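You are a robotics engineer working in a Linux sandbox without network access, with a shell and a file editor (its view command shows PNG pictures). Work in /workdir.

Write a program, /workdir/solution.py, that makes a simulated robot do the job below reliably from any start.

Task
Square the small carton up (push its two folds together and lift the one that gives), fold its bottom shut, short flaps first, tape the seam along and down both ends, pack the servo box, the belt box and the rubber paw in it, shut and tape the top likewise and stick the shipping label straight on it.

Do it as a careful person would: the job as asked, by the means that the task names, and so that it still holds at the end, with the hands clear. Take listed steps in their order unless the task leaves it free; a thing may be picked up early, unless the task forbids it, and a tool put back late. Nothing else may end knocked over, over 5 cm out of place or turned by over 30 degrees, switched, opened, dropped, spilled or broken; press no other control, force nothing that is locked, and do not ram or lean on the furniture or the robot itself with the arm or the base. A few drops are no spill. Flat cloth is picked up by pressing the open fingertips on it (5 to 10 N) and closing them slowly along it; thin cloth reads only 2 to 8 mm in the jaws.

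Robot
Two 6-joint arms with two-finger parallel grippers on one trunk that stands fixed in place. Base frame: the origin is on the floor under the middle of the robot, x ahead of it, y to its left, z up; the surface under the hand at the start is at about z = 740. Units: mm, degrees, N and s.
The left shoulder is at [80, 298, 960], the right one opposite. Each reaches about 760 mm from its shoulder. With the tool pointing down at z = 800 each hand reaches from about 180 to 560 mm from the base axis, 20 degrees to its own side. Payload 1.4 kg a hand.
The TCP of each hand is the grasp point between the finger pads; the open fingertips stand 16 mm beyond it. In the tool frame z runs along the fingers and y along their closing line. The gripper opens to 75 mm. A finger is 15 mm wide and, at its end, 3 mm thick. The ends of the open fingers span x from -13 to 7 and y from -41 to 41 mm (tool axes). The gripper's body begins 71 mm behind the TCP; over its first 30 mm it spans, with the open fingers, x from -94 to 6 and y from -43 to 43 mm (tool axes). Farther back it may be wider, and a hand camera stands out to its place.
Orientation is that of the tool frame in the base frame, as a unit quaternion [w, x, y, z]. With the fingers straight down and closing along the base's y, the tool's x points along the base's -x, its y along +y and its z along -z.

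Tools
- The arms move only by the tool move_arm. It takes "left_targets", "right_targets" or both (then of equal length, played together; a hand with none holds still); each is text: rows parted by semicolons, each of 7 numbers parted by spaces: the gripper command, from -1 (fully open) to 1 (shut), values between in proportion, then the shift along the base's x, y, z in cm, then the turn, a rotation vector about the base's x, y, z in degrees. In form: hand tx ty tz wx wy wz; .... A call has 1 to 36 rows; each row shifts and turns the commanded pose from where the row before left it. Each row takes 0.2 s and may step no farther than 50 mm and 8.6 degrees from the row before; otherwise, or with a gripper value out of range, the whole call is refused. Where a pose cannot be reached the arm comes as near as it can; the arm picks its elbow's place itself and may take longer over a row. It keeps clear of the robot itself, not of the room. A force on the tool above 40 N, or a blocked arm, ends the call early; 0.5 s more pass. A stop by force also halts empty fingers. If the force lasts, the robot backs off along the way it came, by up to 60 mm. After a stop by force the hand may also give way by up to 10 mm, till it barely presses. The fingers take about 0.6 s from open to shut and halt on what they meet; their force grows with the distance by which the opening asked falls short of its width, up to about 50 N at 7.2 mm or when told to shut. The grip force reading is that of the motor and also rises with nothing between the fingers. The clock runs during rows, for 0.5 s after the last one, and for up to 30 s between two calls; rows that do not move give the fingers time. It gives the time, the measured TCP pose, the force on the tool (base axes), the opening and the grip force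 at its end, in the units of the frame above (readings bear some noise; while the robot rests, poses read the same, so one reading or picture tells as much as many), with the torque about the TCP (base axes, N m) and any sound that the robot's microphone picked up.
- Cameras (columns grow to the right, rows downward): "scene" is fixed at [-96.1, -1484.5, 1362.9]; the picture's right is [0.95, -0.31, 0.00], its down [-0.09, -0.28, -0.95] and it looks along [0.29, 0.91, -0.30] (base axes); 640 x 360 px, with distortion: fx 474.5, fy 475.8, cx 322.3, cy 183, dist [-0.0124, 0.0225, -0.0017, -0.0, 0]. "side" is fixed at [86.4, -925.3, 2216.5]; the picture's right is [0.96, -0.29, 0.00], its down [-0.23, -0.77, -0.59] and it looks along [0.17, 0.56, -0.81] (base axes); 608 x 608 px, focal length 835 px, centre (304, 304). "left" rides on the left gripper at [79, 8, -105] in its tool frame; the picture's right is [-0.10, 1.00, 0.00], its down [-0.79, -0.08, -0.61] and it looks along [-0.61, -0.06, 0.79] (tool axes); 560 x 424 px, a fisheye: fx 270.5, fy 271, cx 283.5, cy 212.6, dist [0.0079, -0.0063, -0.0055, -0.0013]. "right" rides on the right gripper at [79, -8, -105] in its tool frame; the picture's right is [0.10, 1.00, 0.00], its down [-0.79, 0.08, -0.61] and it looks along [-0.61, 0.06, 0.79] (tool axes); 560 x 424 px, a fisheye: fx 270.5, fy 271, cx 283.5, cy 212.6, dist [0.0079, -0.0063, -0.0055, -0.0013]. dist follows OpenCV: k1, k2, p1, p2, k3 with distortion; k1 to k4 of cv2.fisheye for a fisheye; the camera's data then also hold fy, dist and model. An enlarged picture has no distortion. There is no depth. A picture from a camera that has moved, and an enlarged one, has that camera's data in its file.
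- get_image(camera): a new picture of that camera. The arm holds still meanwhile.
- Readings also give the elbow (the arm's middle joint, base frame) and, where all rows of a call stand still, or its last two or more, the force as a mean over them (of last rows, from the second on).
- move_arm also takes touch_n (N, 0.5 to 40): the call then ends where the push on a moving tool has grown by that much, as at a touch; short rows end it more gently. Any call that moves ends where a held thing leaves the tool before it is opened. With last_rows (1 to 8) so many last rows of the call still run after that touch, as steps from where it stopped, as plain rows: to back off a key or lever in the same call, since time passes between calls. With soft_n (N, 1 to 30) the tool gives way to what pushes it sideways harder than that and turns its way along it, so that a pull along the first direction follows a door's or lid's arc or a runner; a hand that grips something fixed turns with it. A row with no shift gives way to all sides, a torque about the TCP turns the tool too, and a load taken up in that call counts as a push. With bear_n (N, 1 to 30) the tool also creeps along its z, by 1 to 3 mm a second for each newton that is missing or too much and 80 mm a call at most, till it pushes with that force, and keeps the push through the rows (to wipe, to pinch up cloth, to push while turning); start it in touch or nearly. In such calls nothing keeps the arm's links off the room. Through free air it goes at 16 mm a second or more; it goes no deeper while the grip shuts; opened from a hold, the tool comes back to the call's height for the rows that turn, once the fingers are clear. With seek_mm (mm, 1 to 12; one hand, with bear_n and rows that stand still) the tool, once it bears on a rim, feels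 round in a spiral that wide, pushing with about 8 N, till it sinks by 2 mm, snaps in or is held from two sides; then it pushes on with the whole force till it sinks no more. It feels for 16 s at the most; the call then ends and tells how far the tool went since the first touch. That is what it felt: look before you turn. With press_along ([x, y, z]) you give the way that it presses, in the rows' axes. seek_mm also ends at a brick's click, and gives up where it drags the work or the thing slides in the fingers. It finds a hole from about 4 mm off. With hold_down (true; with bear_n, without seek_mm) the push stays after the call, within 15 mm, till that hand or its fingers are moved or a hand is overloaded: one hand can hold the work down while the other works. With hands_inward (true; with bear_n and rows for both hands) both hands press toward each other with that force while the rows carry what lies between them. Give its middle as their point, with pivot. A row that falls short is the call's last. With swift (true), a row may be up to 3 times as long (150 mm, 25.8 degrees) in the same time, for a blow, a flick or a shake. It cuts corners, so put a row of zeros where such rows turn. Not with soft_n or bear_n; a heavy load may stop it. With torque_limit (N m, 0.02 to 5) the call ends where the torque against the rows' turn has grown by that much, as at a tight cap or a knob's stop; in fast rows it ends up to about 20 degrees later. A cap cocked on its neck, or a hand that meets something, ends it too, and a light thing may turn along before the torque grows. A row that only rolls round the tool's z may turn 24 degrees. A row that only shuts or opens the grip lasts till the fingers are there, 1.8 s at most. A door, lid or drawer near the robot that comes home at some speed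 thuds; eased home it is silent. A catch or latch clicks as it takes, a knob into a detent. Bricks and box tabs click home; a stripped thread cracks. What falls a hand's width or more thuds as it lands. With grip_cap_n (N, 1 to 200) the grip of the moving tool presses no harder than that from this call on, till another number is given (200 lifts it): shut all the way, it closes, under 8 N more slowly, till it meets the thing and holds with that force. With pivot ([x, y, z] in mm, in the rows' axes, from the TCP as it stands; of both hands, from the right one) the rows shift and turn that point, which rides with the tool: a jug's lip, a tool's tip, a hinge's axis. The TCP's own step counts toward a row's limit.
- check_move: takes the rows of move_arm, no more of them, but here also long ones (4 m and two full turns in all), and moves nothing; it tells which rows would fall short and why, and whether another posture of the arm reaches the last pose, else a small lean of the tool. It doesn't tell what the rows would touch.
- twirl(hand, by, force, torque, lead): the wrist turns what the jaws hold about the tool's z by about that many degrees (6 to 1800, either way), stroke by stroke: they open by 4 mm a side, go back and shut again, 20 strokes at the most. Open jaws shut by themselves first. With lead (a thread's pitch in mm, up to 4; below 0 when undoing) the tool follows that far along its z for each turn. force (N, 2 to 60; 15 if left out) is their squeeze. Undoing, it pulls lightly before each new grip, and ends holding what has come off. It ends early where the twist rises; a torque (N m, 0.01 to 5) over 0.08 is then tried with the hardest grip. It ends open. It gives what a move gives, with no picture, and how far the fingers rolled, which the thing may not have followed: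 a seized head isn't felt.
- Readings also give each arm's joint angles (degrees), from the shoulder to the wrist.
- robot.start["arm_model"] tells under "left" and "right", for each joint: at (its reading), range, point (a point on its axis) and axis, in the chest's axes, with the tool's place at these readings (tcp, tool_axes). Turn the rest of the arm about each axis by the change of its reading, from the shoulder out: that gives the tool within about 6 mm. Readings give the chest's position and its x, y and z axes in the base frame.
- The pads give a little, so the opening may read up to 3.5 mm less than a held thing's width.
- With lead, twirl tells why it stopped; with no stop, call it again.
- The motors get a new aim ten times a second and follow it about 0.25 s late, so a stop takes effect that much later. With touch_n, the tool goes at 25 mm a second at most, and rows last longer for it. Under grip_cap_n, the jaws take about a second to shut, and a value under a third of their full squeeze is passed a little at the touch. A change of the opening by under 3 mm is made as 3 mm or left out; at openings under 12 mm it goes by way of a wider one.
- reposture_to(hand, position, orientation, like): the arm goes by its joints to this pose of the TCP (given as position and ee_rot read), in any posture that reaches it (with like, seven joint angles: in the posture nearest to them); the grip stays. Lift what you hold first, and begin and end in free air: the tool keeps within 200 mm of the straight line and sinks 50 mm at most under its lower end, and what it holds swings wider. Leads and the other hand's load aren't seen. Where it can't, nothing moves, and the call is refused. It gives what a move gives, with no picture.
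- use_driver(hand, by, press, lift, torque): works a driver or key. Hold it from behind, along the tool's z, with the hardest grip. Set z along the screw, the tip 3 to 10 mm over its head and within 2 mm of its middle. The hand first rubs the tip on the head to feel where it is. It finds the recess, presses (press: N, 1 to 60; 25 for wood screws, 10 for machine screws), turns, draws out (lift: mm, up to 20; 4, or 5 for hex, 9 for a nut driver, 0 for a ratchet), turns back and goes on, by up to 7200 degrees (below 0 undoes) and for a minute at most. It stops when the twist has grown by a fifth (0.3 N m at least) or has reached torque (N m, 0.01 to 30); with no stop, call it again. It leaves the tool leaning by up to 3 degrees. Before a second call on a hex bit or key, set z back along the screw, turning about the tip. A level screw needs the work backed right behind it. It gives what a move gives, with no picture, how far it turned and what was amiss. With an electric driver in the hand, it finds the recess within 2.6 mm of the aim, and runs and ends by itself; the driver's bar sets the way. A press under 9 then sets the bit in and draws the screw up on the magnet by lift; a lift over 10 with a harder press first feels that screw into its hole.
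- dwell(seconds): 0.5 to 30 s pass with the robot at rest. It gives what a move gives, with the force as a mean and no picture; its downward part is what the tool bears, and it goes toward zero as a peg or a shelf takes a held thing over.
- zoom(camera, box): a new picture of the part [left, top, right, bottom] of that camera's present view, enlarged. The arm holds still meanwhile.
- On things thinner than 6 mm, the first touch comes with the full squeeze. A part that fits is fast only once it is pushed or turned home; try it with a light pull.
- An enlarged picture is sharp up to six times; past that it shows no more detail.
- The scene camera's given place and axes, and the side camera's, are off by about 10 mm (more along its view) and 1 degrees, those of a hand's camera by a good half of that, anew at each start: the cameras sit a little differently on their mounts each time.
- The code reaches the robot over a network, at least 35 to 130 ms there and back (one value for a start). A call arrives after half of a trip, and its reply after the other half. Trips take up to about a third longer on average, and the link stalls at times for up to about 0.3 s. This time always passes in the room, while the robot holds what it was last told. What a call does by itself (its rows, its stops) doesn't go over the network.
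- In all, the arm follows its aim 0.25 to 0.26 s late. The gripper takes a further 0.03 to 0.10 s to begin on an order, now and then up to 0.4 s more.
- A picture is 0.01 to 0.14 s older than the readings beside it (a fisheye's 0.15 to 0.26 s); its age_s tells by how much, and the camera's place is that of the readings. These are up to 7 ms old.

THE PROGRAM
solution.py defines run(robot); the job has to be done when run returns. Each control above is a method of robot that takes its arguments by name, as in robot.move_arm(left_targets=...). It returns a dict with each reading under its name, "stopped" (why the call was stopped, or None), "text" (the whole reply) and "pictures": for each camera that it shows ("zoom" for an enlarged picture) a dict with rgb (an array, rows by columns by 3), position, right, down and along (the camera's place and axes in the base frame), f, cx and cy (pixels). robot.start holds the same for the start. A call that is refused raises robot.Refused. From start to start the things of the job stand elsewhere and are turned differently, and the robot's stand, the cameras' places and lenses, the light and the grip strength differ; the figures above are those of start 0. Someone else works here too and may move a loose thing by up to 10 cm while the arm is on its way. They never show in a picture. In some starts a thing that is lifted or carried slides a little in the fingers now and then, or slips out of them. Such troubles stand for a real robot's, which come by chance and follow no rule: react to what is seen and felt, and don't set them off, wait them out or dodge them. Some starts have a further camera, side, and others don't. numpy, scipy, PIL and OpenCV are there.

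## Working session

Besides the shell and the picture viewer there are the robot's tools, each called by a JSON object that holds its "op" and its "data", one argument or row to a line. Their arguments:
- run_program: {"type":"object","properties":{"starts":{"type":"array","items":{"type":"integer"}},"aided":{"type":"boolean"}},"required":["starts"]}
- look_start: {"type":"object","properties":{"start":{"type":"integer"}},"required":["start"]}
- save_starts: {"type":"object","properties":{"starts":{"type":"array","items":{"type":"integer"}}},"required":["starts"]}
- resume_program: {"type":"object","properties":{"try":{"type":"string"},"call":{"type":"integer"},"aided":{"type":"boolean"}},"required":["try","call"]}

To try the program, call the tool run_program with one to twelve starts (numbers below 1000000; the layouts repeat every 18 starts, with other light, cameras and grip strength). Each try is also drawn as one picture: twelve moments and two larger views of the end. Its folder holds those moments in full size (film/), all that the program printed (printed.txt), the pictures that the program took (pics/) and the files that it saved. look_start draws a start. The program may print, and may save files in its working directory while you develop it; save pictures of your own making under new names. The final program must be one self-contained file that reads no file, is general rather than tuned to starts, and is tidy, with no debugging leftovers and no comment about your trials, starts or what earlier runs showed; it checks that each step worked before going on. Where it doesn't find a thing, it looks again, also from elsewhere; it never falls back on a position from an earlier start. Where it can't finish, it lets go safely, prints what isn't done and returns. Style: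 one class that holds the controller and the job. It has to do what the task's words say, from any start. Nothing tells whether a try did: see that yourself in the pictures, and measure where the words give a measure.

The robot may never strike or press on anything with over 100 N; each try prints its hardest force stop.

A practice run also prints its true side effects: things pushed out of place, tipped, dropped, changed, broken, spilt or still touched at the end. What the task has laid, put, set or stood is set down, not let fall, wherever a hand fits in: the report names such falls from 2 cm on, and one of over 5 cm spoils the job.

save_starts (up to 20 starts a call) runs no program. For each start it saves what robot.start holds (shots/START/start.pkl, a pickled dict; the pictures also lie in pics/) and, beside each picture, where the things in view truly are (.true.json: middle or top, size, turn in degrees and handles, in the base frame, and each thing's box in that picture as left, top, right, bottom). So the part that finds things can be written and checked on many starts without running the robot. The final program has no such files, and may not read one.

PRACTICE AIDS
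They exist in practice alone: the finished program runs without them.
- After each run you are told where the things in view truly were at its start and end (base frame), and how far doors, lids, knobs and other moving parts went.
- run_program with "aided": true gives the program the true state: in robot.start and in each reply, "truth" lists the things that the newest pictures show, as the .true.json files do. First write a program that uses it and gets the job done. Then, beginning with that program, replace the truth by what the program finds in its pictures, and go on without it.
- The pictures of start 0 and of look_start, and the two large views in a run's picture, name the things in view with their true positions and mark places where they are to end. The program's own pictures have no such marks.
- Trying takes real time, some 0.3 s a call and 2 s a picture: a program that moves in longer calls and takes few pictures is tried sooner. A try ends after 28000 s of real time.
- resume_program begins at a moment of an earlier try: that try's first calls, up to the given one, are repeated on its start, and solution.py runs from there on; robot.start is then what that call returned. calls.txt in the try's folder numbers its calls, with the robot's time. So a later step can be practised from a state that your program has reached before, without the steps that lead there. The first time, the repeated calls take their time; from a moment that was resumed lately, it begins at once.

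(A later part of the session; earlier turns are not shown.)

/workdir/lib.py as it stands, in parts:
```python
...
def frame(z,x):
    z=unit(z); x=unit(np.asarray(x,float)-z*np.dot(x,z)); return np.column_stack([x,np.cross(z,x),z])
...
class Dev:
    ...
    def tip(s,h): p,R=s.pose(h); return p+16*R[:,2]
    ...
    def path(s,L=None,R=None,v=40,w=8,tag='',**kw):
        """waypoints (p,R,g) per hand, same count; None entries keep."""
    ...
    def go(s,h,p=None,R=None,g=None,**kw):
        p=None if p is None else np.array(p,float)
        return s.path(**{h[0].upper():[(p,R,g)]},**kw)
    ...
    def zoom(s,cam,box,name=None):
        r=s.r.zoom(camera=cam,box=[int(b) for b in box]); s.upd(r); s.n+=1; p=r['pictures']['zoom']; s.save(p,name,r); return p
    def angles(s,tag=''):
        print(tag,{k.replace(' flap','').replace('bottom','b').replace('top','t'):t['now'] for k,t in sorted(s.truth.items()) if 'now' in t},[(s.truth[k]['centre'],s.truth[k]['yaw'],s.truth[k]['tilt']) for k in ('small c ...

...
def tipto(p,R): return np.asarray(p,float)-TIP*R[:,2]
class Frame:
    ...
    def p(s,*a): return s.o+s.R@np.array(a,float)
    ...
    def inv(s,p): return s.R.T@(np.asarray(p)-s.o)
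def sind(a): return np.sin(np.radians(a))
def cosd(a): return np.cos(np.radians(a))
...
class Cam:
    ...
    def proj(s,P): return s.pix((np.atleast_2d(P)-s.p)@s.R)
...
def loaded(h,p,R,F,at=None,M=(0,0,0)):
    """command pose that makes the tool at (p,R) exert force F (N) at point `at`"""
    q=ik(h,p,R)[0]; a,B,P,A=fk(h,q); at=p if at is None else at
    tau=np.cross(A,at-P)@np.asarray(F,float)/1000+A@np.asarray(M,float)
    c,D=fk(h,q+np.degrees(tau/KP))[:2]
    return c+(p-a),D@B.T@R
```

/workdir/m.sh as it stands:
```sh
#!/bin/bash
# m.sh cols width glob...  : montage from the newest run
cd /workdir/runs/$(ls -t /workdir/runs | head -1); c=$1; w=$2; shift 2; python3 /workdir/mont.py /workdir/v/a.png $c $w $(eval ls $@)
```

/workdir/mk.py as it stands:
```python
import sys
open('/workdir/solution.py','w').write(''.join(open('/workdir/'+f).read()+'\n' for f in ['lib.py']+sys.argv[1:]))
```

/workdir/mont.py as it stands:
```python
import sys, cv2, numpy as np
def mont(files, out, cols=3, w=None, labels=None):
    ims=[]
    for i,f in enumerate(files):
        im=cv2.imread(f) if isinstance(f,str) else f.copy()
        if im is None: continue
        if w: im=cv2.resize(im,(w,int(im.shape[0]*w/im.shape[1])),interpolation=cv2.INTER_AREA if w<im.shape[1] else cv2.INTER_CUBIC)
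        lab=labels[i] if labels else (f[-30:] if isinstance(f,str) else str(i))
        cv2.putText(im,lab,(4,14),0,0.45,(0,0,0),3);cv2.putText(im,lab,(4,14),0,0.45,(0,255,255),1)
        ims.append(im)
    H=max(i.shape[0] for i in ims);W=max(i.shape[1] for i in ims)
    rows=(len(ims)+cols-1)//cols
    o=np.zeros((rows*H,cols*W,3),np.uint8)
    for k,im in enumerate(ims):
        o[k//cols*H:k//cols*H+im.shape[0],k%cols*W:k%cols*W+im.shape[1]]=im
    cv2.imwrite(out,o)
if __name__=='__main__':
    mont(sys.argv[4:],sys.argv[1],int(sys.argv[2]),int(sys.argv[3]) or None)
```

View /workdir/v/a.png

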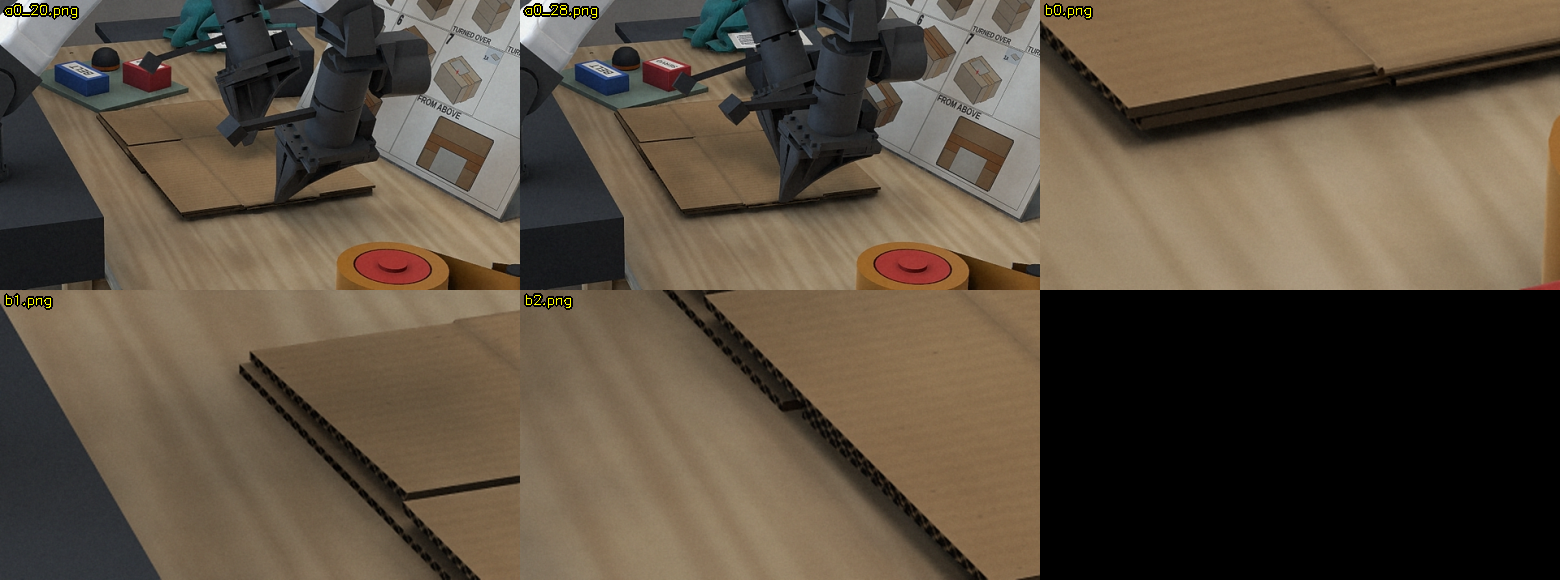

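```bash
cd /workdir
cat > e.py <<'EOF'
def run(robot):
    d=Dev(robot)
    t=d.truth['small carton']; C=Frame((t['centre'][0]-2,t['centre'][1],740),t['yaw'])
    def RR(a): return frame(C.d(-sind(a),0.15,-cosd(a)),C.d(0,-1,0))
    l=frame(C.d(0.15,sind(30),-cosd(30)),C.d(-1,0,0)); r=RR(28)
    def T(h,x,y,z,R,F=(0,0,0)): return (*loaded(h,tipto(C.p(x,y,z),R),R,C.d(*F),C.p(x,y,z)),1)
    def tips(): print('   tips',C.inv(d.tip('left')),C.inv(d.tip('right')),'F',np.array(d.last['left_wrist_force']),np.array(d.last['right_wrist_force']))
    def look(n):
        c=Cam(robot.start['pictures']['scene']); u=c.proj(C.p(70,-40,30))[0]; w=62; d.zoom('scene',[u[0]-w,u[1]-w*0.56,u[0]+w,u[1]+w*0.56],n); d.angles(); tips()
    d.go('right',*T('right',275,0,130,r))
    d.path(L=[T('left',20,-135,100,l),T('left',20,-135,20,l)],R=[T('right',275,0,100,r),T('right',275,0,20,r)])
    d.path(L=[T('left',20,-135,-3,l)],R=[T('right',275,0,-3,r)],v=10); tips()
    d.path(L=[T('left',20,-135,9,l)],v=5); tips()
    d.path(L=[T('left',20,-112,7,l)],v=4); look('a0')
    d.path(L=[T('left',20,-113,3,l,(0,1,-5))],v=4); look('a1')
    d.path(R=[T('right',260,5,0,r,(-3,0,-1)),T('right',258,5,25,r,(-3,0,1))],v=5); look('a2')
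    d.path(R=[T('right',252,5,60,r,(-3,0,1))],v=5); look('a3')
    d.path(L=[T('left',20,-85,3,l,(0,3,-3))],v=4); look('a4')
EOF
python3 mk.py e.py
```

```text
(no output)
```

{"op": "run_program", "data": {
  "starts": [0],
  "aided": true
}}

```text
start 0: the program ran to its end; ended at 22 s after 14 calls; force stops 0; side effects: parcel right is still touched; parcel left bottom is still touched; picture: runs/012_start0/film.png
truly, at the start (base frame, mm): small carton middle [419.0, -71.0, 742.0], turned -84.0 degrees; servo box middle [389.0, 236.0, 764.0], turned 114.0 degrees; small carton inside top [377.0, -75.0, 818.0], turned -84.0 degrees; belt box middle [294.0, 255.0, 761.0], turned 109.0 degrees; rubber paw middle [350.0, 333.0, 764.0], turned -69.0 degrees; shipping label middle [541.0, 209.0, 815.0], turned -98.0 degrees; order board middle [335.0, 271.0, 744.0], turned 111.0 degrees; small carton left bottom flap middle [334.0, -45.0, 748.0], turned to 0.0 degrees (shut 90.0, open 0.0); small carton front bottom flap middle [333.0, -80.0, 742.0], turned to 0.0 degrees (shut 90.0, open 0.0); small carton left wall middle [416.0, -36.0, 748.0], turned to 2.0 degrees (shut 90.0, open 0.0); small carton back bottom flap middle [348.0, -229.0, 751.0], turned to 0.0 degrees (shut 90.0, open 0.0); label feeder middle [567.0, 205.0, 777.0], turned -98.0 degrees; small carton right bottom flap middle [356.0, -264.0, 744.0], turned to -0.0 degrees (shut 90.0, open 0.0); small carton back wall middle [434.0, -221.0, 751.0], turned to 178.0 degrees (shut 90.0, open 0.0); small carton left top flap middle [498.0, -28.0, 748.0], turned to 0.0 degrees (shut 90.0, open 0.0); small carton front top flap middle [505.0, -63.0, 742.0], turned to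 0.0 degrees (shut 90.0, open 0.0)
truly, at the end (base frame, mm): small carton middle [442.0, -63.0, 799.0], turned -87.0 degrees; servo box middle [389.0, 236.0, 764.0], turned 114.0 degrees; small carton inside top [369.0, -68.0, 847.0], turned -87.0 degrees; belt box middle [294.0, 255.0, 761.0], turned 109.0 degrees; rubber paw middle [350.0, 333.0, 764.0], turned -69.0 degrees; shipping label middle [541.0, 209.0, 815.0], turned -98.0 degrees; small carton front bottom flap middle [366.0, -68.0, 759.0], turned to -0.0 degrees (shut 90.0, open 0.0); small carton left bottom flap middle [364.0, -33.0, 766.0], turned to 0.5 degrees (shut 90.0, open 0.0); small carton right wall middle [452.0, -248.0, 801.0], turned to 2.0 degrees (shut 90.0, open 0.0); small carton right bottom flap middle [379.0, -253.0, 763.0], turned to -0.0 degrees (shut 90.0, open 0.0); small carton back wall middle [447.0, -213.0, 807.0], turned to 178.0 degrees (shut 90.0, open 0.0); small carton back bottom flap middle [371.0, -218.0, 767.0], turned to 0.0 degrees (shut 90.0, open 0.0); small carton left wall middle [437.0, -29.0, 805.0], turned to 2.0 degrees (shut 90.0, open 0.0); small carton back top flap middle [523.0, -209.0, 847.0], turned to 0.0 degrees (shut 90.0, open 0.0); red tape gun middle [402.0, -502.0, 769.0], turned 8.0 degrees; small carton front top flap middle [519.0, -59.0, 839.0], turned to 0.0 degrees (shut 90.0, open 0.0)
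truly, parts that move: small carton left bottom flap turns from 90 (shut) to 0 (open) degrees: 0 at the start, 0 to 0.5 on the way, 0.5 at the end; small carton front bottom flap turns from 90 (shut) to 0 (open) degrees: 0 at the start, -0.1 to 0 on the way, -0 at the end; small carton left wall turns from 90 (shut) to 0 (open) degrees: 2 at the start, 2 to 2 on the way, 2 at the end; small carton back bottom flap turns from 90 (shut) to 0 (open) degrees: 0 at the start, 0 to 0 on the way, 0 at the end; small carton right bottom flap turns from 90 (shut) to 0 (open) degrees: -0 at the start, -0 to -0 on the way, -0 at the end; small carton back wall turns from 90 (shut) to 0 (open) degrees: 178 at the start, 178 to 178 on the way, 178 at the end; small carton left top flap turns from 90 (shut) to 0 (open) degrees: 0 at the start, 0 to 0 on the way, 0 at the end; small carton front top flap turns from 90 (shut) to 0 (open) degrees: 0 at the start, 0 to 0 on the way, 0 at the end
   tips [  22.5 -136.7    3.9] [277.5   3.    2.8] F [-0.3  3.   1.2] [-0.4  0.7  0.5]
   tips [  17.7 -137.7    4.5] [277.4   2.6   2.4] F [-0.5 -0.2 -1.1] [0.6 0.4 1.2]
 {'back b': 0.0, 'back t': 0.0, 'back wall': 178.0, 'front b': 0.0, 'front t': 0.0, 'left b': 0.2, 'left t': 0.0, 'left wall': 2.0, 'right b': -0.0, 'right t': -0.0, 'right wall': 2.0} [([430.0, -72.0, 742.0], -86.0, 0)] call 6
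   tips [  19.2 -114.    10.1] [277.3   2.5   2.3] F [-0.9  2.6  0.9] [ 0.  -0.5  1.3]
 {'back b': 0.0, 'back t': 0.0, 'back wall': 178.0, 'front b': -0.0, 'front t': 0.0, 'left b': 0.5, 'left t': 0.0, 'left wall': 2.0, 'right b': -0.0, 'right t': -0.0, 'right wall': 2.0} [([431.0, -72.0, 742.0], -86.0, 0)] call 8
   tips [  19.5 -114.4    8.3] [277.2   2.5   2.1] F [-1.9  0.4  7. ] [-0.9  0.7  1. ]
 {'back b': 0.0, 'back t': 0.0, 'back wall': 178.0, 'front b': -0.0, 'front t': 0.0, 'left b': 0.5, 'left t': 0.0, 'left wall': 2.0, 'right b': -0.0, 'right t': -0.0, 'right wall': 2.0} [([430.0, -69.0, 760.0], -85.0, 8)] call 10
   tips [  19.2 -113.9    8.6] [255.4   3.7  18.1] F [-2.1  1.2  7.4] [ 0.7 -2.  -2.6]
 {'back b': 0.0, 'back t': 0.0, 'back wall': 178.0, 'front b': -0.1, 'front t': 0.0, 'left b': 0.5, 'left t': 0.0, 'left wall': 2.0, 'right b': -0.0, 'right t': -0.0, 'right wall': 2.0} [([421.0, -65.0, 798.0], -83.0, 27)] call 12
   tips [  18.7 -113.4    8.7] [250.8   4.   53.8] F [-2.   0.   6.6] [-1.4 -2.2 -2. ]
 {'back b': 0.0, 'back t': 0.0, 'back wall': 178.0, 'front b': -0.0, 'front t': 0.0, 'left b': 0.5, 'left t': 0.0, 'left wall': 2.0, 'right b': -0.0, 'right t': -0.0, 'right wall': 2.0} [([442.0, -63.0, 799.0], -87.0, 27)] call 14
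   tips [ 12.7 -90.2   9.4] [250.6   7.5  53.9] F [-6.3  3.7  6.4] [ 1.7 -2.2 -2.1]
```

```bash
cd /workdir; ./m.sh 3 520 'a*.png'
```

```text
(no output)
```

View /workdir/v/a.png

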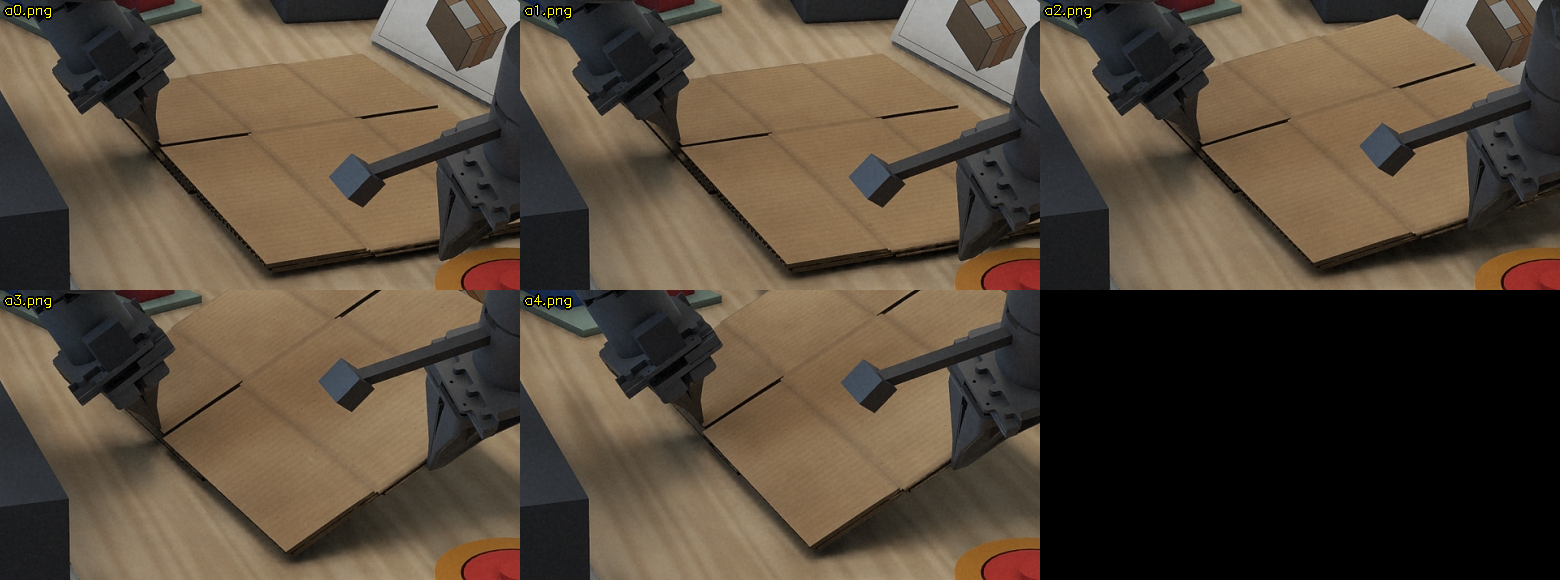

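```bash
cd /workdir; ls; wc -l lib.py e.py
```

```text
cal.py
cal0.pk
e.py
fitk.py
kp.py
lib.py
m.sh
mk.py
mont.py
pics
runs
sfm.py
shots
solution.py
start0
t.py
v
  297 lib.py
   18 e.py
  315 total
```

```bash
cd /workdir; cat lib.py; cat e.py
```

```text
import numpy as np, json, time, pickle, cv2
from scipy.spatial.transform import Rotation as Rot
np.set_printoptions(precision=1, suppress=True, linewidth=200)
def V(*a): return np.array(a, float)
def unit(v): v=np.asarray(v,float); return v/np.linalg.norm(v)
def rot(axis, deg): return Rot.from_rotvec(unit(axis)*np.radians(deg)).as_matrix()
def Rz(d): return rot((0,0,1),d)
def Ry(d): return rot((0,1,0),d)
def Rx(d): return rot((1,0,0),d)
def q2R(q): return Rot.from_quat([q[1],q[2],q[3],q[0]]).as_matrix()
def rv(R): return np.degrees(Rot.from_matrix(R).as_rotvec())
def fromrv(v): return Rot.from_rotvec(np.radians(v)).as_matrix()
DOWN=np.diag([-1.,1,-1])
def frame(z,x):
    z=unit(z); x=unit(np.asarray(x,float)-z*np.dot(x,z)); return np.column_stack([x,np.cross(z,x),z])
class Kin:
    def __init__(s,model,chest=(0,0,960)):
        idx=[0,1,3,4,5,6]
        s.at=np.array(model['at'])[idx]; s.rng=np.array(model['range'])[idx]
        s.pt=np.array(model['point'])[idx]+chest; s.ax=np.array([unit(model['axis'][i]) for i in idx])
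        s.tcp=np.array(model['tcp'])+chest; u,_,v=np.linalg.svd(np.array(model['tool_axes']).T); s.R=u@v
    def fk(s,q,full=False):
        R=np.eye(3); t=np.zeros(3); P=[];A=[]
        for i in range(6):
            p=R@s.pt[i]+t; a=R@s.ax[i]; P.append(p);A.append(a)
            M=Rot.from_rotvec(a*np.radians(q[i]-s.at[i])).as_matrix()
            R=M@R; t=M@(t-p)+p
        if full: return R@s.tcp+t, R@s.R, np.array(P), np.array(A)
        return R@s.tcp+t, R@s.R
    def ik(s,p,R,q0=None):
        q=np.array(s.at if q0 is None else q0,float)
        for it in range(60):
            pc,Rc,P,A=s.fk(q,True)
            e=np.r_[p-pc,Rot.from_matrix(R@Rc.T).as_rotvec()*200]
            if np.abs(e).max()<0.05: break
            J=np.vstack([np.cross(A,pc-P).T,A.T*200])
            d=np.degrees(np.linalg.solve(J.T@J+25*np.eye(6),J.T@e)); d*=min(1,20/np.abs(d).max())
            q=q+d
        return q,np.abs(e).max(),np.minimum(q-s.rng[:,0],s.rng[:,1]-q).min()
class Dev:
    def __init__(s,robot,cal=0):
        s.K=Calib()
        if cal in CAL: s.K.x={h:np.array(x) for h,x in CAL[cal].items()}
        s.r=robot; s.last=robot.start; s.log=[]; s.truth={}
        if 'right_position' not in s.last: s.last=robot.dwell(seconds=0.5)
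        s.cmd={h:s.pose(h) for h in ('left','right')}
        s.g={h:float(np.clip(1-2*s.last[h+'_width']/75,-1,1)) for h in ('left','right')}
        for h in s.g:
            if s.last[h+'_finger_force']>8: s.g[h]=1.0
        s.n=0
        s.upd(robot.start)
    def upd(s,r):
        for t in r.get('truth') or []: s.truth[t['name'].replace('small carton ','')]=t
    def pose(s,h): return s.K.true(h,np.array(s.last[h+'_position'],float), q2R(s.last[h+'_ee_rot']))
    def tip(s,h): p,R=s.pose(h); return p+16*R[:,2]
    def settle(s,h,p,R,n=2,tag=''):
        for _ in range(n):
            a,B=s.pose(h); c,D=s.cmd[h]; s.go(h,c+(p-a),R@B.T@D,tag=tag)
    def q(s,h): return np.array(s.last[h+'_joint angles'])[[0,1,3,4,5,6]]
    def show(s,tag='',hs=('left','right')):
        r=s.last; o=f"{tag} t={r['time']}"
        for h in hs:
            p,R=s.pose(h); c=s.cmd[h]
            o+=f" | {h[0]} p{p} e{p-c[0]} er{rv(R@c[1].T)} F{np.array(r[h+'_wrist_force'])} w{r[h+'_width']}"
        if r['stopped']: o+=' STOP '+str(r['stopped'])
        for k in r:
            if 'sound' in k or 'hear' in k or 'micro' in k: o+=f' {k}:{r[k]}'
        print(o)
    def sync(s,h): s.cmd[h]=s.pose(h)
    def path(s,L=None,R=None,v=40,w=8,tag='',**kw):
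        """waypoints (p,R,g) per hand, same count; None entries keep."""
        hs={h:x for h,x in (('left',L),('right',R)) if x is not None}
        n=len(next(iter(hs.values()))); rows={h:[] for h in hs}
        cur={h:(s.cmd[h][0],s.cmd[h][1],s.g[h]) for h in hs}
        for i in range(n):
            tg={}
            for h in hs:
                wp=list(hs[h][i])+[None]*2
                tg[h]=tuple(cur[h][k] if wp[k] is None else wp[k] for k in range(3))
            m=max(1,*[int(np.ceil(max(np.linalg.norm(tg[h][0]-cur[h][0])/v,np.linalg.norm(rv(tg[h][1]@cur[h][1].T))/w)-1e-6)) for h in hs])
            for h in hs:
                d=(tg[h][0]-cur[h][0])/m; a=rv(tg[h][1]@cur[h][1].T)/m
                rows[h]+=[(tg[h][2],d,a)]*m
                cur[h]=tg[h]
        N=len(next(iter(rows.values())))
        for h in hs:
            p,Rm=s.cmd[h]
            for j,(g,d,a) in enumerate(rows[h]):
                p=p+d; Rm=fromrv(a)@Rm; q,m=ik(h,p,Rm)
                if m<-0.5: raise RuntimeError(f'unreachable {tag} {h} row {j}/{N} p={p} q={q} m={m:.1f}')
        for k in range(0,N,36):
            args={}
            for h in hs:
                p,Rm=s.cmd[h]; a0,B0=s.K.read(h,p,Rm); txt=[]
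                for g,d,a in rows[h][k:k+36]:
                    p=p+d; Rm=fromrv(a)@Rm; a1,B1=s.K.read(h,p,Rm)
                    txt.append('%.3f %.4f %.4f %.4f %.4f %.4f %.4f'%(g,*((a1-a0)/10),*rv(B1@B0.T))); a0,B0=a1,B1
                args[h+'_targets']=';'.join(txt)
            s.last=s.r.move_arm(**args,**kw); s.n+=1
            for h in hs:
                p,Rm=s.cmd[h]
                for g,d,a in rows[h][k:k+36]: p=p+d; Rm=fromrv(a)@Rm; s.g[h]=g
                s.cmd[h]=(p,Rm)
            with open('log.pkl','ab') as f: pickle.dump((tag,{h:s.K.read(h,*s.cmd[h]) for h in s.cmd},{k:v for k,v in s.last.items() if k not in ('pictures','truth')}),f)
            if 'out of reach' in s.last['text']:
                s.last['stopped']=s.last['stopped'] or [l for l in s.last['text'].split('\n') if 'out of reach' in l][0]
            if s.last['stopped']:
                s.show(tag,hs)
                for h in hs: s.sync(h)
                return s.last
        if tag: s.show(tag,hs)
        return s.last
    def go(s,h,p=None,R=None,g=None,**kw):
        p=None if p is None else np.array(p,float)
        return s.path(**{h[0].upper():[(p,R,g)]},**kw)
    def by(s,h,d,**kw): return s.go(h,s.cmd[h][0]+d,**kw)
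    def grip(s,h,g,**kw): return s.path(**{h[0].upper():[(None,None,g)]},**kw)
    def wait(s,t=0.5,tag=''):
        s.last=s.r.dwell(seconds=t); s.n+=1
        if tag: s.show(tag)
    def pic(s,cam,name=None):
        r=s.r.get_image(camera=cam); s.upd(r); s.n+=1; p=r['pictures'][cam]; s.save(p,name,r); return p
    def save(s,p,name,r):
        if name:
            cv2.imwrite(name+'.png',p['rgb'][:,:,::-1])
            pickle.dump(dict(pic=p,read={k:v for k,v in s.last.items() if k not in('pictures','truth')},truth=r.get('truth')),open(name+'.pkl','wb'))
    def zoom(s,cam,box,name=None):
        r=s.r.zoom(camera=cam,box=[int(b) for b in box]); s.upd(r); s.n+=1; p=r['pictures']['zoom']; s.save(p,name,r); return p
    def angles(s,tag=''):
        print(tag,{k.replace(' flap','').replace('bottom','b').replace('top','t'):t['now'] for k,t in sorted(s.truth.items()) if 'now' in t},[(s.truth[k]['centre'],s.truth[k]['yaw'],s.truth[k]['tilt']) for k in ('small carton',) if k in s.truth], 'call',s.n)

TIP=16
def tipto(p,R): return np.asarray(p,float)-TIP*R[:,2]
class Frame:
    def __init__(s,o,yaw): s.o=np.array(o,float); s.R=Rz(yaw)
    def p(s,*a): return s.o+s.R@np.array(a,float)
    def d(s,*a): return s.R@np.array(a,float)
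    def inv(s,p): return s.R.T@(np.asarray(p)-s.o)
def sind(a): return np.sin(np.radians(a))
def cosd(a): return np.cos(np.radians(a))
L1,L2,OFF,D4,D6,DX=264.0,252.25,13.76,74.0,166.3,44.0
QR=np.array([[-148,173],[-88,118],[2,175],[-88,88],[2,178],[-118,118.]])
def ik(h,p,R):
    """analytic IK -> (q, margin deg)"""
    sg=1 if h=='right' else -1
    w=np.asarray(p,float)-D6*R[:,2]-DX*R[:,0]-V(60,-300*sg,960)
    yaw=np.arctan2(w[1],w[0]); er=V(np.cos(yaw),np.sin(yaw),0); et=V(-er[1],er[0],0); z=R[:,2]
    pitch=np.degrees(np.arctan2(z@er,z[2]))%360
    u=sind(pitch)*er+cosd(pitch)*V(0,0,1)
    w1=w-D4*u; r=w1@er-20; hh=w1[2]; dd=np.hypot(r,hh)
    c=(dd*dd-L1*L1-L2*L2)/(2*L1*L2); over=max(0,abs(c)-1); e=np.degrees(np.arccos(np.clip(c,-1,1)))
    q2=np.degrees(np.arctan2(r,hh)-np.arctan2(L2*sind(e),L1+L2*cosd(e))); q3=e+OFF
    q4=pitch-q2-q3; s5=np.degrees(np.arcsin(np.clip(z@et,-1,1)))
    a5=np.cross(u,et)
    q6=np.degrees(np.arctan2(np.cross(-a5,R[:,0])@z,-a5@R[:,0]))
    q=V(sg*np.degrees(yaw),q2,q3,q4,90-sg*s5,sg*q6)
    m=np.minimum(q-QR[:,0],QR[:,1]-q); m[2]=min(m[2],e-8)
    return q,m.min()-over*500

def lean(R,h,p,deg):
    """tilt the tool so that it points further away from its arm's base"""
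    e=unit(V(p[0]-60,p[1]-(300 if h=='left' else -300),0))
    return rot(np.cross(e,V(0,0,1)),deg)@R
class Cam:
    def __init__(s,pic):
        s.p=np.array(pic['position'],float); u,_,v=np.linalg.svd(np.column_stack([pic['right'],pic['down'],pic['along']])); s.R=u@v
        s.f=np.array([pic['f'],pic.get('fy',pic['f'])],float); s.c=np.array([pic['cx'],pic['cy']],float)
        s.model=pic.get('model'); s.k=np.array(pic.get('dist',[0]*5),float); s.rgb=pic.get('rgb')
    def pix(s,X):
        X=np.atleast_2d(X)
        if s.model=='fisheye':
            r=np.hypot(X[:,0],X[:,1])+1e-9; t=np.arctan2(r,X[:,2]); t2=t*t; k=s.k
            u=X[:,:2]*(t*(1+t2*(k[0]+t2*(k[1]+t2*(k[2]+t2*k[3]))))/r)[:,None]
        else:
            u=X[:,:2]/X[:,2:]
            if s.model=='radial':
                x,y=u.T; r2=x*x+y*y; k=s.k; g=1+r2*(k[0]+r2*(k[1]+r2*k[4]))
                u=np.column_stack([x*g+2*k[2]*x*y+k[3]*(r2+2*x*x),y*g+k[2]*(r2+2*y*y)+2*k[3]*x*y])
        return u*s.f+s.c
    def proj(s,P): return s.pix((np.atleast_2d(P)-s.p)@s.R)
    def bearing(s,uv):
        u=(np.atleast_2d(uv)-s.c)/s.f
        if s.model=='fisheye':
            rd=np.hypot(*u.T)+1e-9; t=rd.copy(); k=s.k
            for _ in range(8): t2=t*t; t=rd/(1+t2*(k[0]+t2*(k[1]+t2*(k[2]+t2*k[3]))))
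            return np.column_stack([u*(np.sin(t)/rd)[:,None],np.cos(t)])
        if s.model=='radial': u=cv2.undistortPoints(u.reshape(-1,1,2),np.eye(3),s.k).reshape(-1,2)
        X=np.column_stack([u,np.ones(len(u))]); return X/np.linalg.norm(X,axis=1)[:,None]
    def ray(s,uv): return s.bearing(uv)@s.R.T
    def onz(s,uv,z):
        d=s.ray(uv); return s.p+d*((z-s.p[2])/d[:,2])[:,None]
    def ortho(s,o,ex,ey,nx,ny):
        i,j=np.meshgrid(np.arange(nx),np.arange(ny)); P=np.asarray(o)+i.reshape(-1,1)*np.asarray(ex)+j.reshape(-1,1)*np.asarray(ey)
        uv=s.proj(P).astype(np.float32).reshape(ny,nx,2); return cv2.remap(s.rgb,uv[...,0],uv[...,1],cv2.INTER_CUBIC)
def fk(h,q):
    sg=1 if h=='right' else -1; Z=V(0,0,1)
    er=V(cosd(sg*q[0]),sind(sg*q[0]),0); et=V(-er[1],er[0],0); arm=lambda a: sind(a)*er+cosd(a)*Z
    P0=V(60,-300*sg,960); P1=P0+20*er; P2=P1+L1*arm(q[1]); P3=P2+L2*arm(q[1]+q[2]-OFF); u=arm(q[1]+q[2]+q[3]); P4=P3+D4*u
    a5=np.cross(u,et); s5=sg*(90-q[4]); z=cosd(s5)*u+sind(s5)*et; x=-a5*cosd(sg*q[5])-np.cross(z,a5)*sind(sg*q[5])
    return P4+D6*z+DX*x,np.column_stack([x,np.cross(z,x),z]),np.array([P0,P1,P2,P3,P4,P4]),np.array([sg*Z,et,et,et,-sg*a5,sg*z])
SAG=np.array([0,0.04,0.12,0.35,1.0,0])
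def sag(h,q):
    p,R,P,A=fk(h,q)
    ms=[(1.0,(P[1]+P[2])/2,1),(1.0,(P[2]+P[3])/2,2),(0.4,P[3],3),(0.35,P[4],4),(0.8,p+R@V(-44,0,-100),5)]
    return SAG*np.array([sum(m*9.81e-3*np.cross(x-P[j],V(0,0,-1))@A[j] for m,x,k in ms if k>=j) for j in range(6)])
class Calib:
    def __init__(s): s.x={h:np.zeros(12) for h in ('left','right')}
    def true(s,h,p,R):
        q=ik(h,p,R)[0]; a,B=fk(h,q)[:2]; c,D=fk(h,q+s.x[h][:6]+sag(h,q))[:2]
        return c+(p-a),D@B.T@R
    def read(s,h,p,R):
        a,B=p,R
        for _ in range(2):
            c,D=s.true(h,a,B); a=a+(p-c); B=R@D.T@B
        return a,B
    def campose(s,h,p,R,cp,cR):
        P,Q=s.true(h,p,R); x=s.x[h]
        return P+Q@(R.T@(cp-p)+x[6:9]),Q@fromrv(x[9:])@R.T@cR
    def cam(s,h,pic,read):
        c=Cam(pic); c.h=h; c.raw=(np.array(read[h+'_position'],float),q2R(read[h+'_ee_rot']),c.p,c.R); c.p,c.R=s.campose(h,*c.raw); return c
    def tracks(s,cams):
        sift=cv2.SIFT_create(2000,contrastThreshold=0.012); F=[]
        for c in cams:
            k,de=sift.detectAndCompute(cv2.cvtColor(c.rgb,cv2.COLOR_RGB2GRAY),None); uv=np.array([p.pt for p in k])-0.25
            b=c.bearing(uv); ok=b[:,2]>0.45
            F.append((uv[ok],np.sqrt(de/de.sum(1,keepdims=True))[ok],b[ok]))
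        par={}
        def find(a):
            while par.setdefault(a,a)!=a: a=par[a]
            return a
        for i in range(len(cams)):
            for j in range(i):
                U,W=F[i][2]@cams[i].R.T,F[j][2]@cams[j].R.T; t=unit(cams[i].p-cams[j].p)
                S=F[i][1]@F[j][1].T; S[np.abs(np.cross(t,U)@W.T)>0.15]=0
                b=S.argmax(1); a=np.arange(len(b)); best=S[a,b]; mutual=S.argmax(0)[b]==a; S[a,b]=0
                ok=mutual&(1-best<0.6*(1-S.max(1)))&(np.linalg.norm(F[i][0]-F[j][0][b],axis=1)>3)
                a,b=a[ok],b[ok]
                if len(a)<12: continue
                u,v=F[i][2][a],F[j][2][b]
                E,inl=cv2.findEssentialMat(u[:,:2]/u[:,2:],v[:,:2]/v[:,2:],np.eye(3),cv2.RANSAC,0.999,1.0/270)
                if E is None or inl.sum()<12: continue
                for x,y in zip(a[inl.ravel()>0],b[inl.ravel()>0]): par[find((i,x))]=find((j,y))
        T={}
        for a in list(par): T.setdefault(find(a),[]).append(a)
        return [[(i,F[i][0][k]) for i,k in t] for t in T.values() if len({i for i,k in t})==len(t)]
    def solve(s,cams,T=None,table=True):
        T=T or s.tracks(cams); n=len(cams); hs=('left','right')
        ci=np.array([i for t in T for i,_ in t]); pi=np.array([k for k,t in enumerate(T) for _ in t]); UV=np.array([uv for t in T for _,uv in t])
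        B=np.zeros((len(UV),3))
        for i,c in enumerate(cams): B[ci==i]=c.bearing(UV[ci==i])
        prior=1/np.r_[[1.5]*6,[4,4,6],[0.35]*3]**2; slack=1/np.r_[[0.6]*3,[np.radians(0.09)]*3]**2; m=len(T); noise=0.4
        for it,scale in enumerate([15]*3+[6]*3+[2.5]*3+[1.0]*9):
            R=np.array([c.R for c in cams]); p=np.array([c.p for c in cams])
            if it%3==0 and it<12:
                d=np.einsum('nij,nj->ni',R[ci],B); Q=np.eye(3)-d[:,:,None]*d[:,None,:]
                A=np.zeros((m,3,3)); b=np.zeros((m,3)); np.add.at(A,pi,Q); np.add.at(b,pi,np.einsum('nij,nj->ni',Q,p[ci]))
                X=np.linalg.solve(A+1e-9*np.eye(3),b[...,None])[...,0]
                dist=np.linalg.norm(X[pi]-p[ci],axis=1); good=np.ones(m,bool)
                good[pi[(((X[pi]-p[ci])*d).sum(1)<0.95*dist)|(dist<120)|(dist>4000)]]=False
            dv=X[pi]-p[ci]; Y=np.einsum('ni,nij->nj',dv,R[ci]); r=cams[0].pix(Y)-cams[0].pix(B)
            Jy=np.stack([(cams[0].pix(Y+e*1e-3)-cams[0].pix(Y))/1e-3 for e in np.eye(3)],2)
            JX=np.einsum('nak,njk->naj',Jy,R[ci]); Jc=np.concatenate([-JX,np.cross(JX,dv[:,None,:])],2)
            w=good[pi]/(1+(r**2).sum(1)/scale**2)/max(noise,scale/3)**2
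            U=np.zeros((n,6,6)); gc=np.zeros((n,6)); H=np.zeros((m,3,3)); gx=np.zeros((m,3))
            np.add.at(U,ci,np.einsum('n,nai,naj->nij',w,Jc,Jc)); np.add.at(gc,ci,np.einsum('n,nai,na->ni',w,Jc,r))
            np.add.at(H,pi,np.einsum('n,nai,naj->nij',w,JX,JX)); np.add.at(gx,pi,np.einsum('n,nai,na->ni',w,JX,r))
            H=H*(1+1e-4*np.eye(3))+1e-7*np.eye(3)
            if table and it>=12:
                if it==12:
                    sure=good&(np.linalg.inv(H)[:,2,2]<1.5**2); lv=np.arange(728,752,0.25)
                    near=np.exp(-0.5*((X[sure,2][:,None]-lv)/1.5)**2).sum(0); level=lv[near.argmax()]; flat=sure&(np.abs(X[:,2]-level)<3); s.level=level,flat.sum()
                H[flat,2,2]+=0.25; gx[flat,2]+=0.25*(X[flat,2]-740)
            Hi=np.linalg.inv(H); W=np.zeros((n,6,m,3)); W[ci,:,pi,:]=np.einsum('n,nai,naj->nij',w,Jc,JX)
            WH=np.einsum('aikj,kjl->aikl',W,Hi).reshape(6*n,-1); W=W.reshape(6*n,-1)
            S=np.zeros((6*n+24,6*n+24)); g=np.zeros(6*n+24); S[:6*n,:6*n]=-WH@W.T; g[:6*n]=gc.ravel()-WH@gx.ravel()
            for i,c in enumerate(cams):
                S[6*i:6*i+6,6*i:6*i+6]+=U[i]; mp,mR=s.campose(c.h,*c.raw); _,Rt,P,A=fk(c.h,ik(c.h,*c.raw[:2])[0]); k=6*n+12*hs.index(c.h)
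                J=np.zeros((6,6*n+24)); J[:,6*i:6*i+6]=np.eye(6)
                J[:,k:k+6]=-np.radians(np.vstack([np.cross(A,mp-P).T,A.T])); J[:3,k+6:k+9]=-Rt; J[3:,k+9:k+12]=-np.radians(Rt)
                S+=J.T@(slack[:,None]*J); g+=J.T@(slack*np.r_[c.p-mp,np.radians(rv(c.R@mR.T))])
            S[6*n:,6*n:]+=np.diag(np.tile(prior,2)); g[6*n:]+=np.tile(prior,2)*np.r_[s.x['left'],s.x['right']]
            dc=-np.linalg.solve(S,g); X=X-np.einsum('kij,kj->ki',Hi,gx+(W.T@dc[:6*n]).reshape(-1,3))
            for i,c in enumerate(cams): c.p=c.p+dc[6*i:6*i+3]; c.R=Rot.from_rotvec(dc[6*i+3:6*i+6]).as_matrix()@c.R
            for k,h in enumerate(hs): s.x[h]=s.x[h]+dc[6*n+12*k:6*n+12*k+12]
        e=np.hypot(*r.T); s.X=X; s.sure=good&(Hi[:,2,2]<2); s.cov=np.linalg.inv(S)[6*n:,6*n:]
        s.count=np.bincount(ci[(e<1)&good[pi]],minlength=n)
        return T

CAL={0:{'left': [0.6,0.4,-0.9,1.2,2.55,-0.78,5.71,-0.04,-11.0,-0.31,0.05,0.11], 'right': [0.36,0.1,-0.7,0.45,0.27,1.67,0.71,4.0,-4.0,-0.41,-0.24,0.0]}}

KP=np.array([80,80,80,11.5,11.5,11.5])
def loaded(h,p,R,F,at=None,M=(0,0,0)):
    """command pose that makes the tool at (p,R) exert force F (N) at point `at`"""
    q=ik(h,p,R)[0]; a,B,P,A=fk(h,q); at=p if at is None else at
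    tau=np.cross(A,at-P)@np.asarray(F,float)/1000+A@np.asarray(M,float)
    c,D=fk(h,q+np.degrees(tau/KP))[:2]
    return c+(p-a),D@B.T@R
def run(robot):
    d=Dev(robot)
    t=d.truth['small carton']; C=Frame((t['centre'][0]-2,t['centre'][1],740),t['yaw'])
    def RR(a): return frame(C.d(-sind(a),0.15,-cosd(a)),C.d(0,-1,0))
    l=frame(C.d(0.15,sind(30),-cosd(30)),C.d(-1,0,0)); r=RR(28)
    def T(h,x,y,z,R,F=(0,0,0)): return (*loaded(h,tipto(C.p(x,y,z),R),R,C.d(*F),C.p(x,y,z)),1)
    def tips(): print('   tips',C.inv(d.tip('left')),C.inv(d.tip('right')),'F',np.array(d.last['left_wrist_force']),np.array(d.last['right_wrist_force']))
    def look(n):
        c=Cam(robot.start['pictures']['scene']); u=c.proj(C.p(70,-40,30))[0]; w=62; d.zoom('scene',[u[0]-w,u[1]-w*0.56,u[0]+w,u[1]+w*0.56],n); d.angles(); tips()
    d.go('right',*T('right',275,0,130,r))
    d.path(L=[T('left',20,-135,100,l),T('left',20,-135,20,l)],R=[T('right',275,0,100,r),T('right',275,0,20,r)])
    d.path(L=[T('left',20,-135,-3,l)],R=[T('right',275,0,-3,r)],v=10); tips()
    d.path(L=[T('left',20,-135,9,l)],v=5); tips()
    d.path(L=[T('left',20,-112,7,l)],v=4); look('a0')
    d.path(L=[T('left',20,-113,3,l,(0,1,-5))],v=4); look('a1')
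    d.path(R=[T('right',260,5,0,r,(-3,0,-1)),T('right',258,5,25,r,(-3,0,1))],v=5); look('a2')
    d.path(R=[T('right',252,5,60,r,(-3,0,1))],v=5); look('a3')
    d.path(L=[T('left',20,-85,3,l,(0,3,-3))],v=4); look('a4')
```

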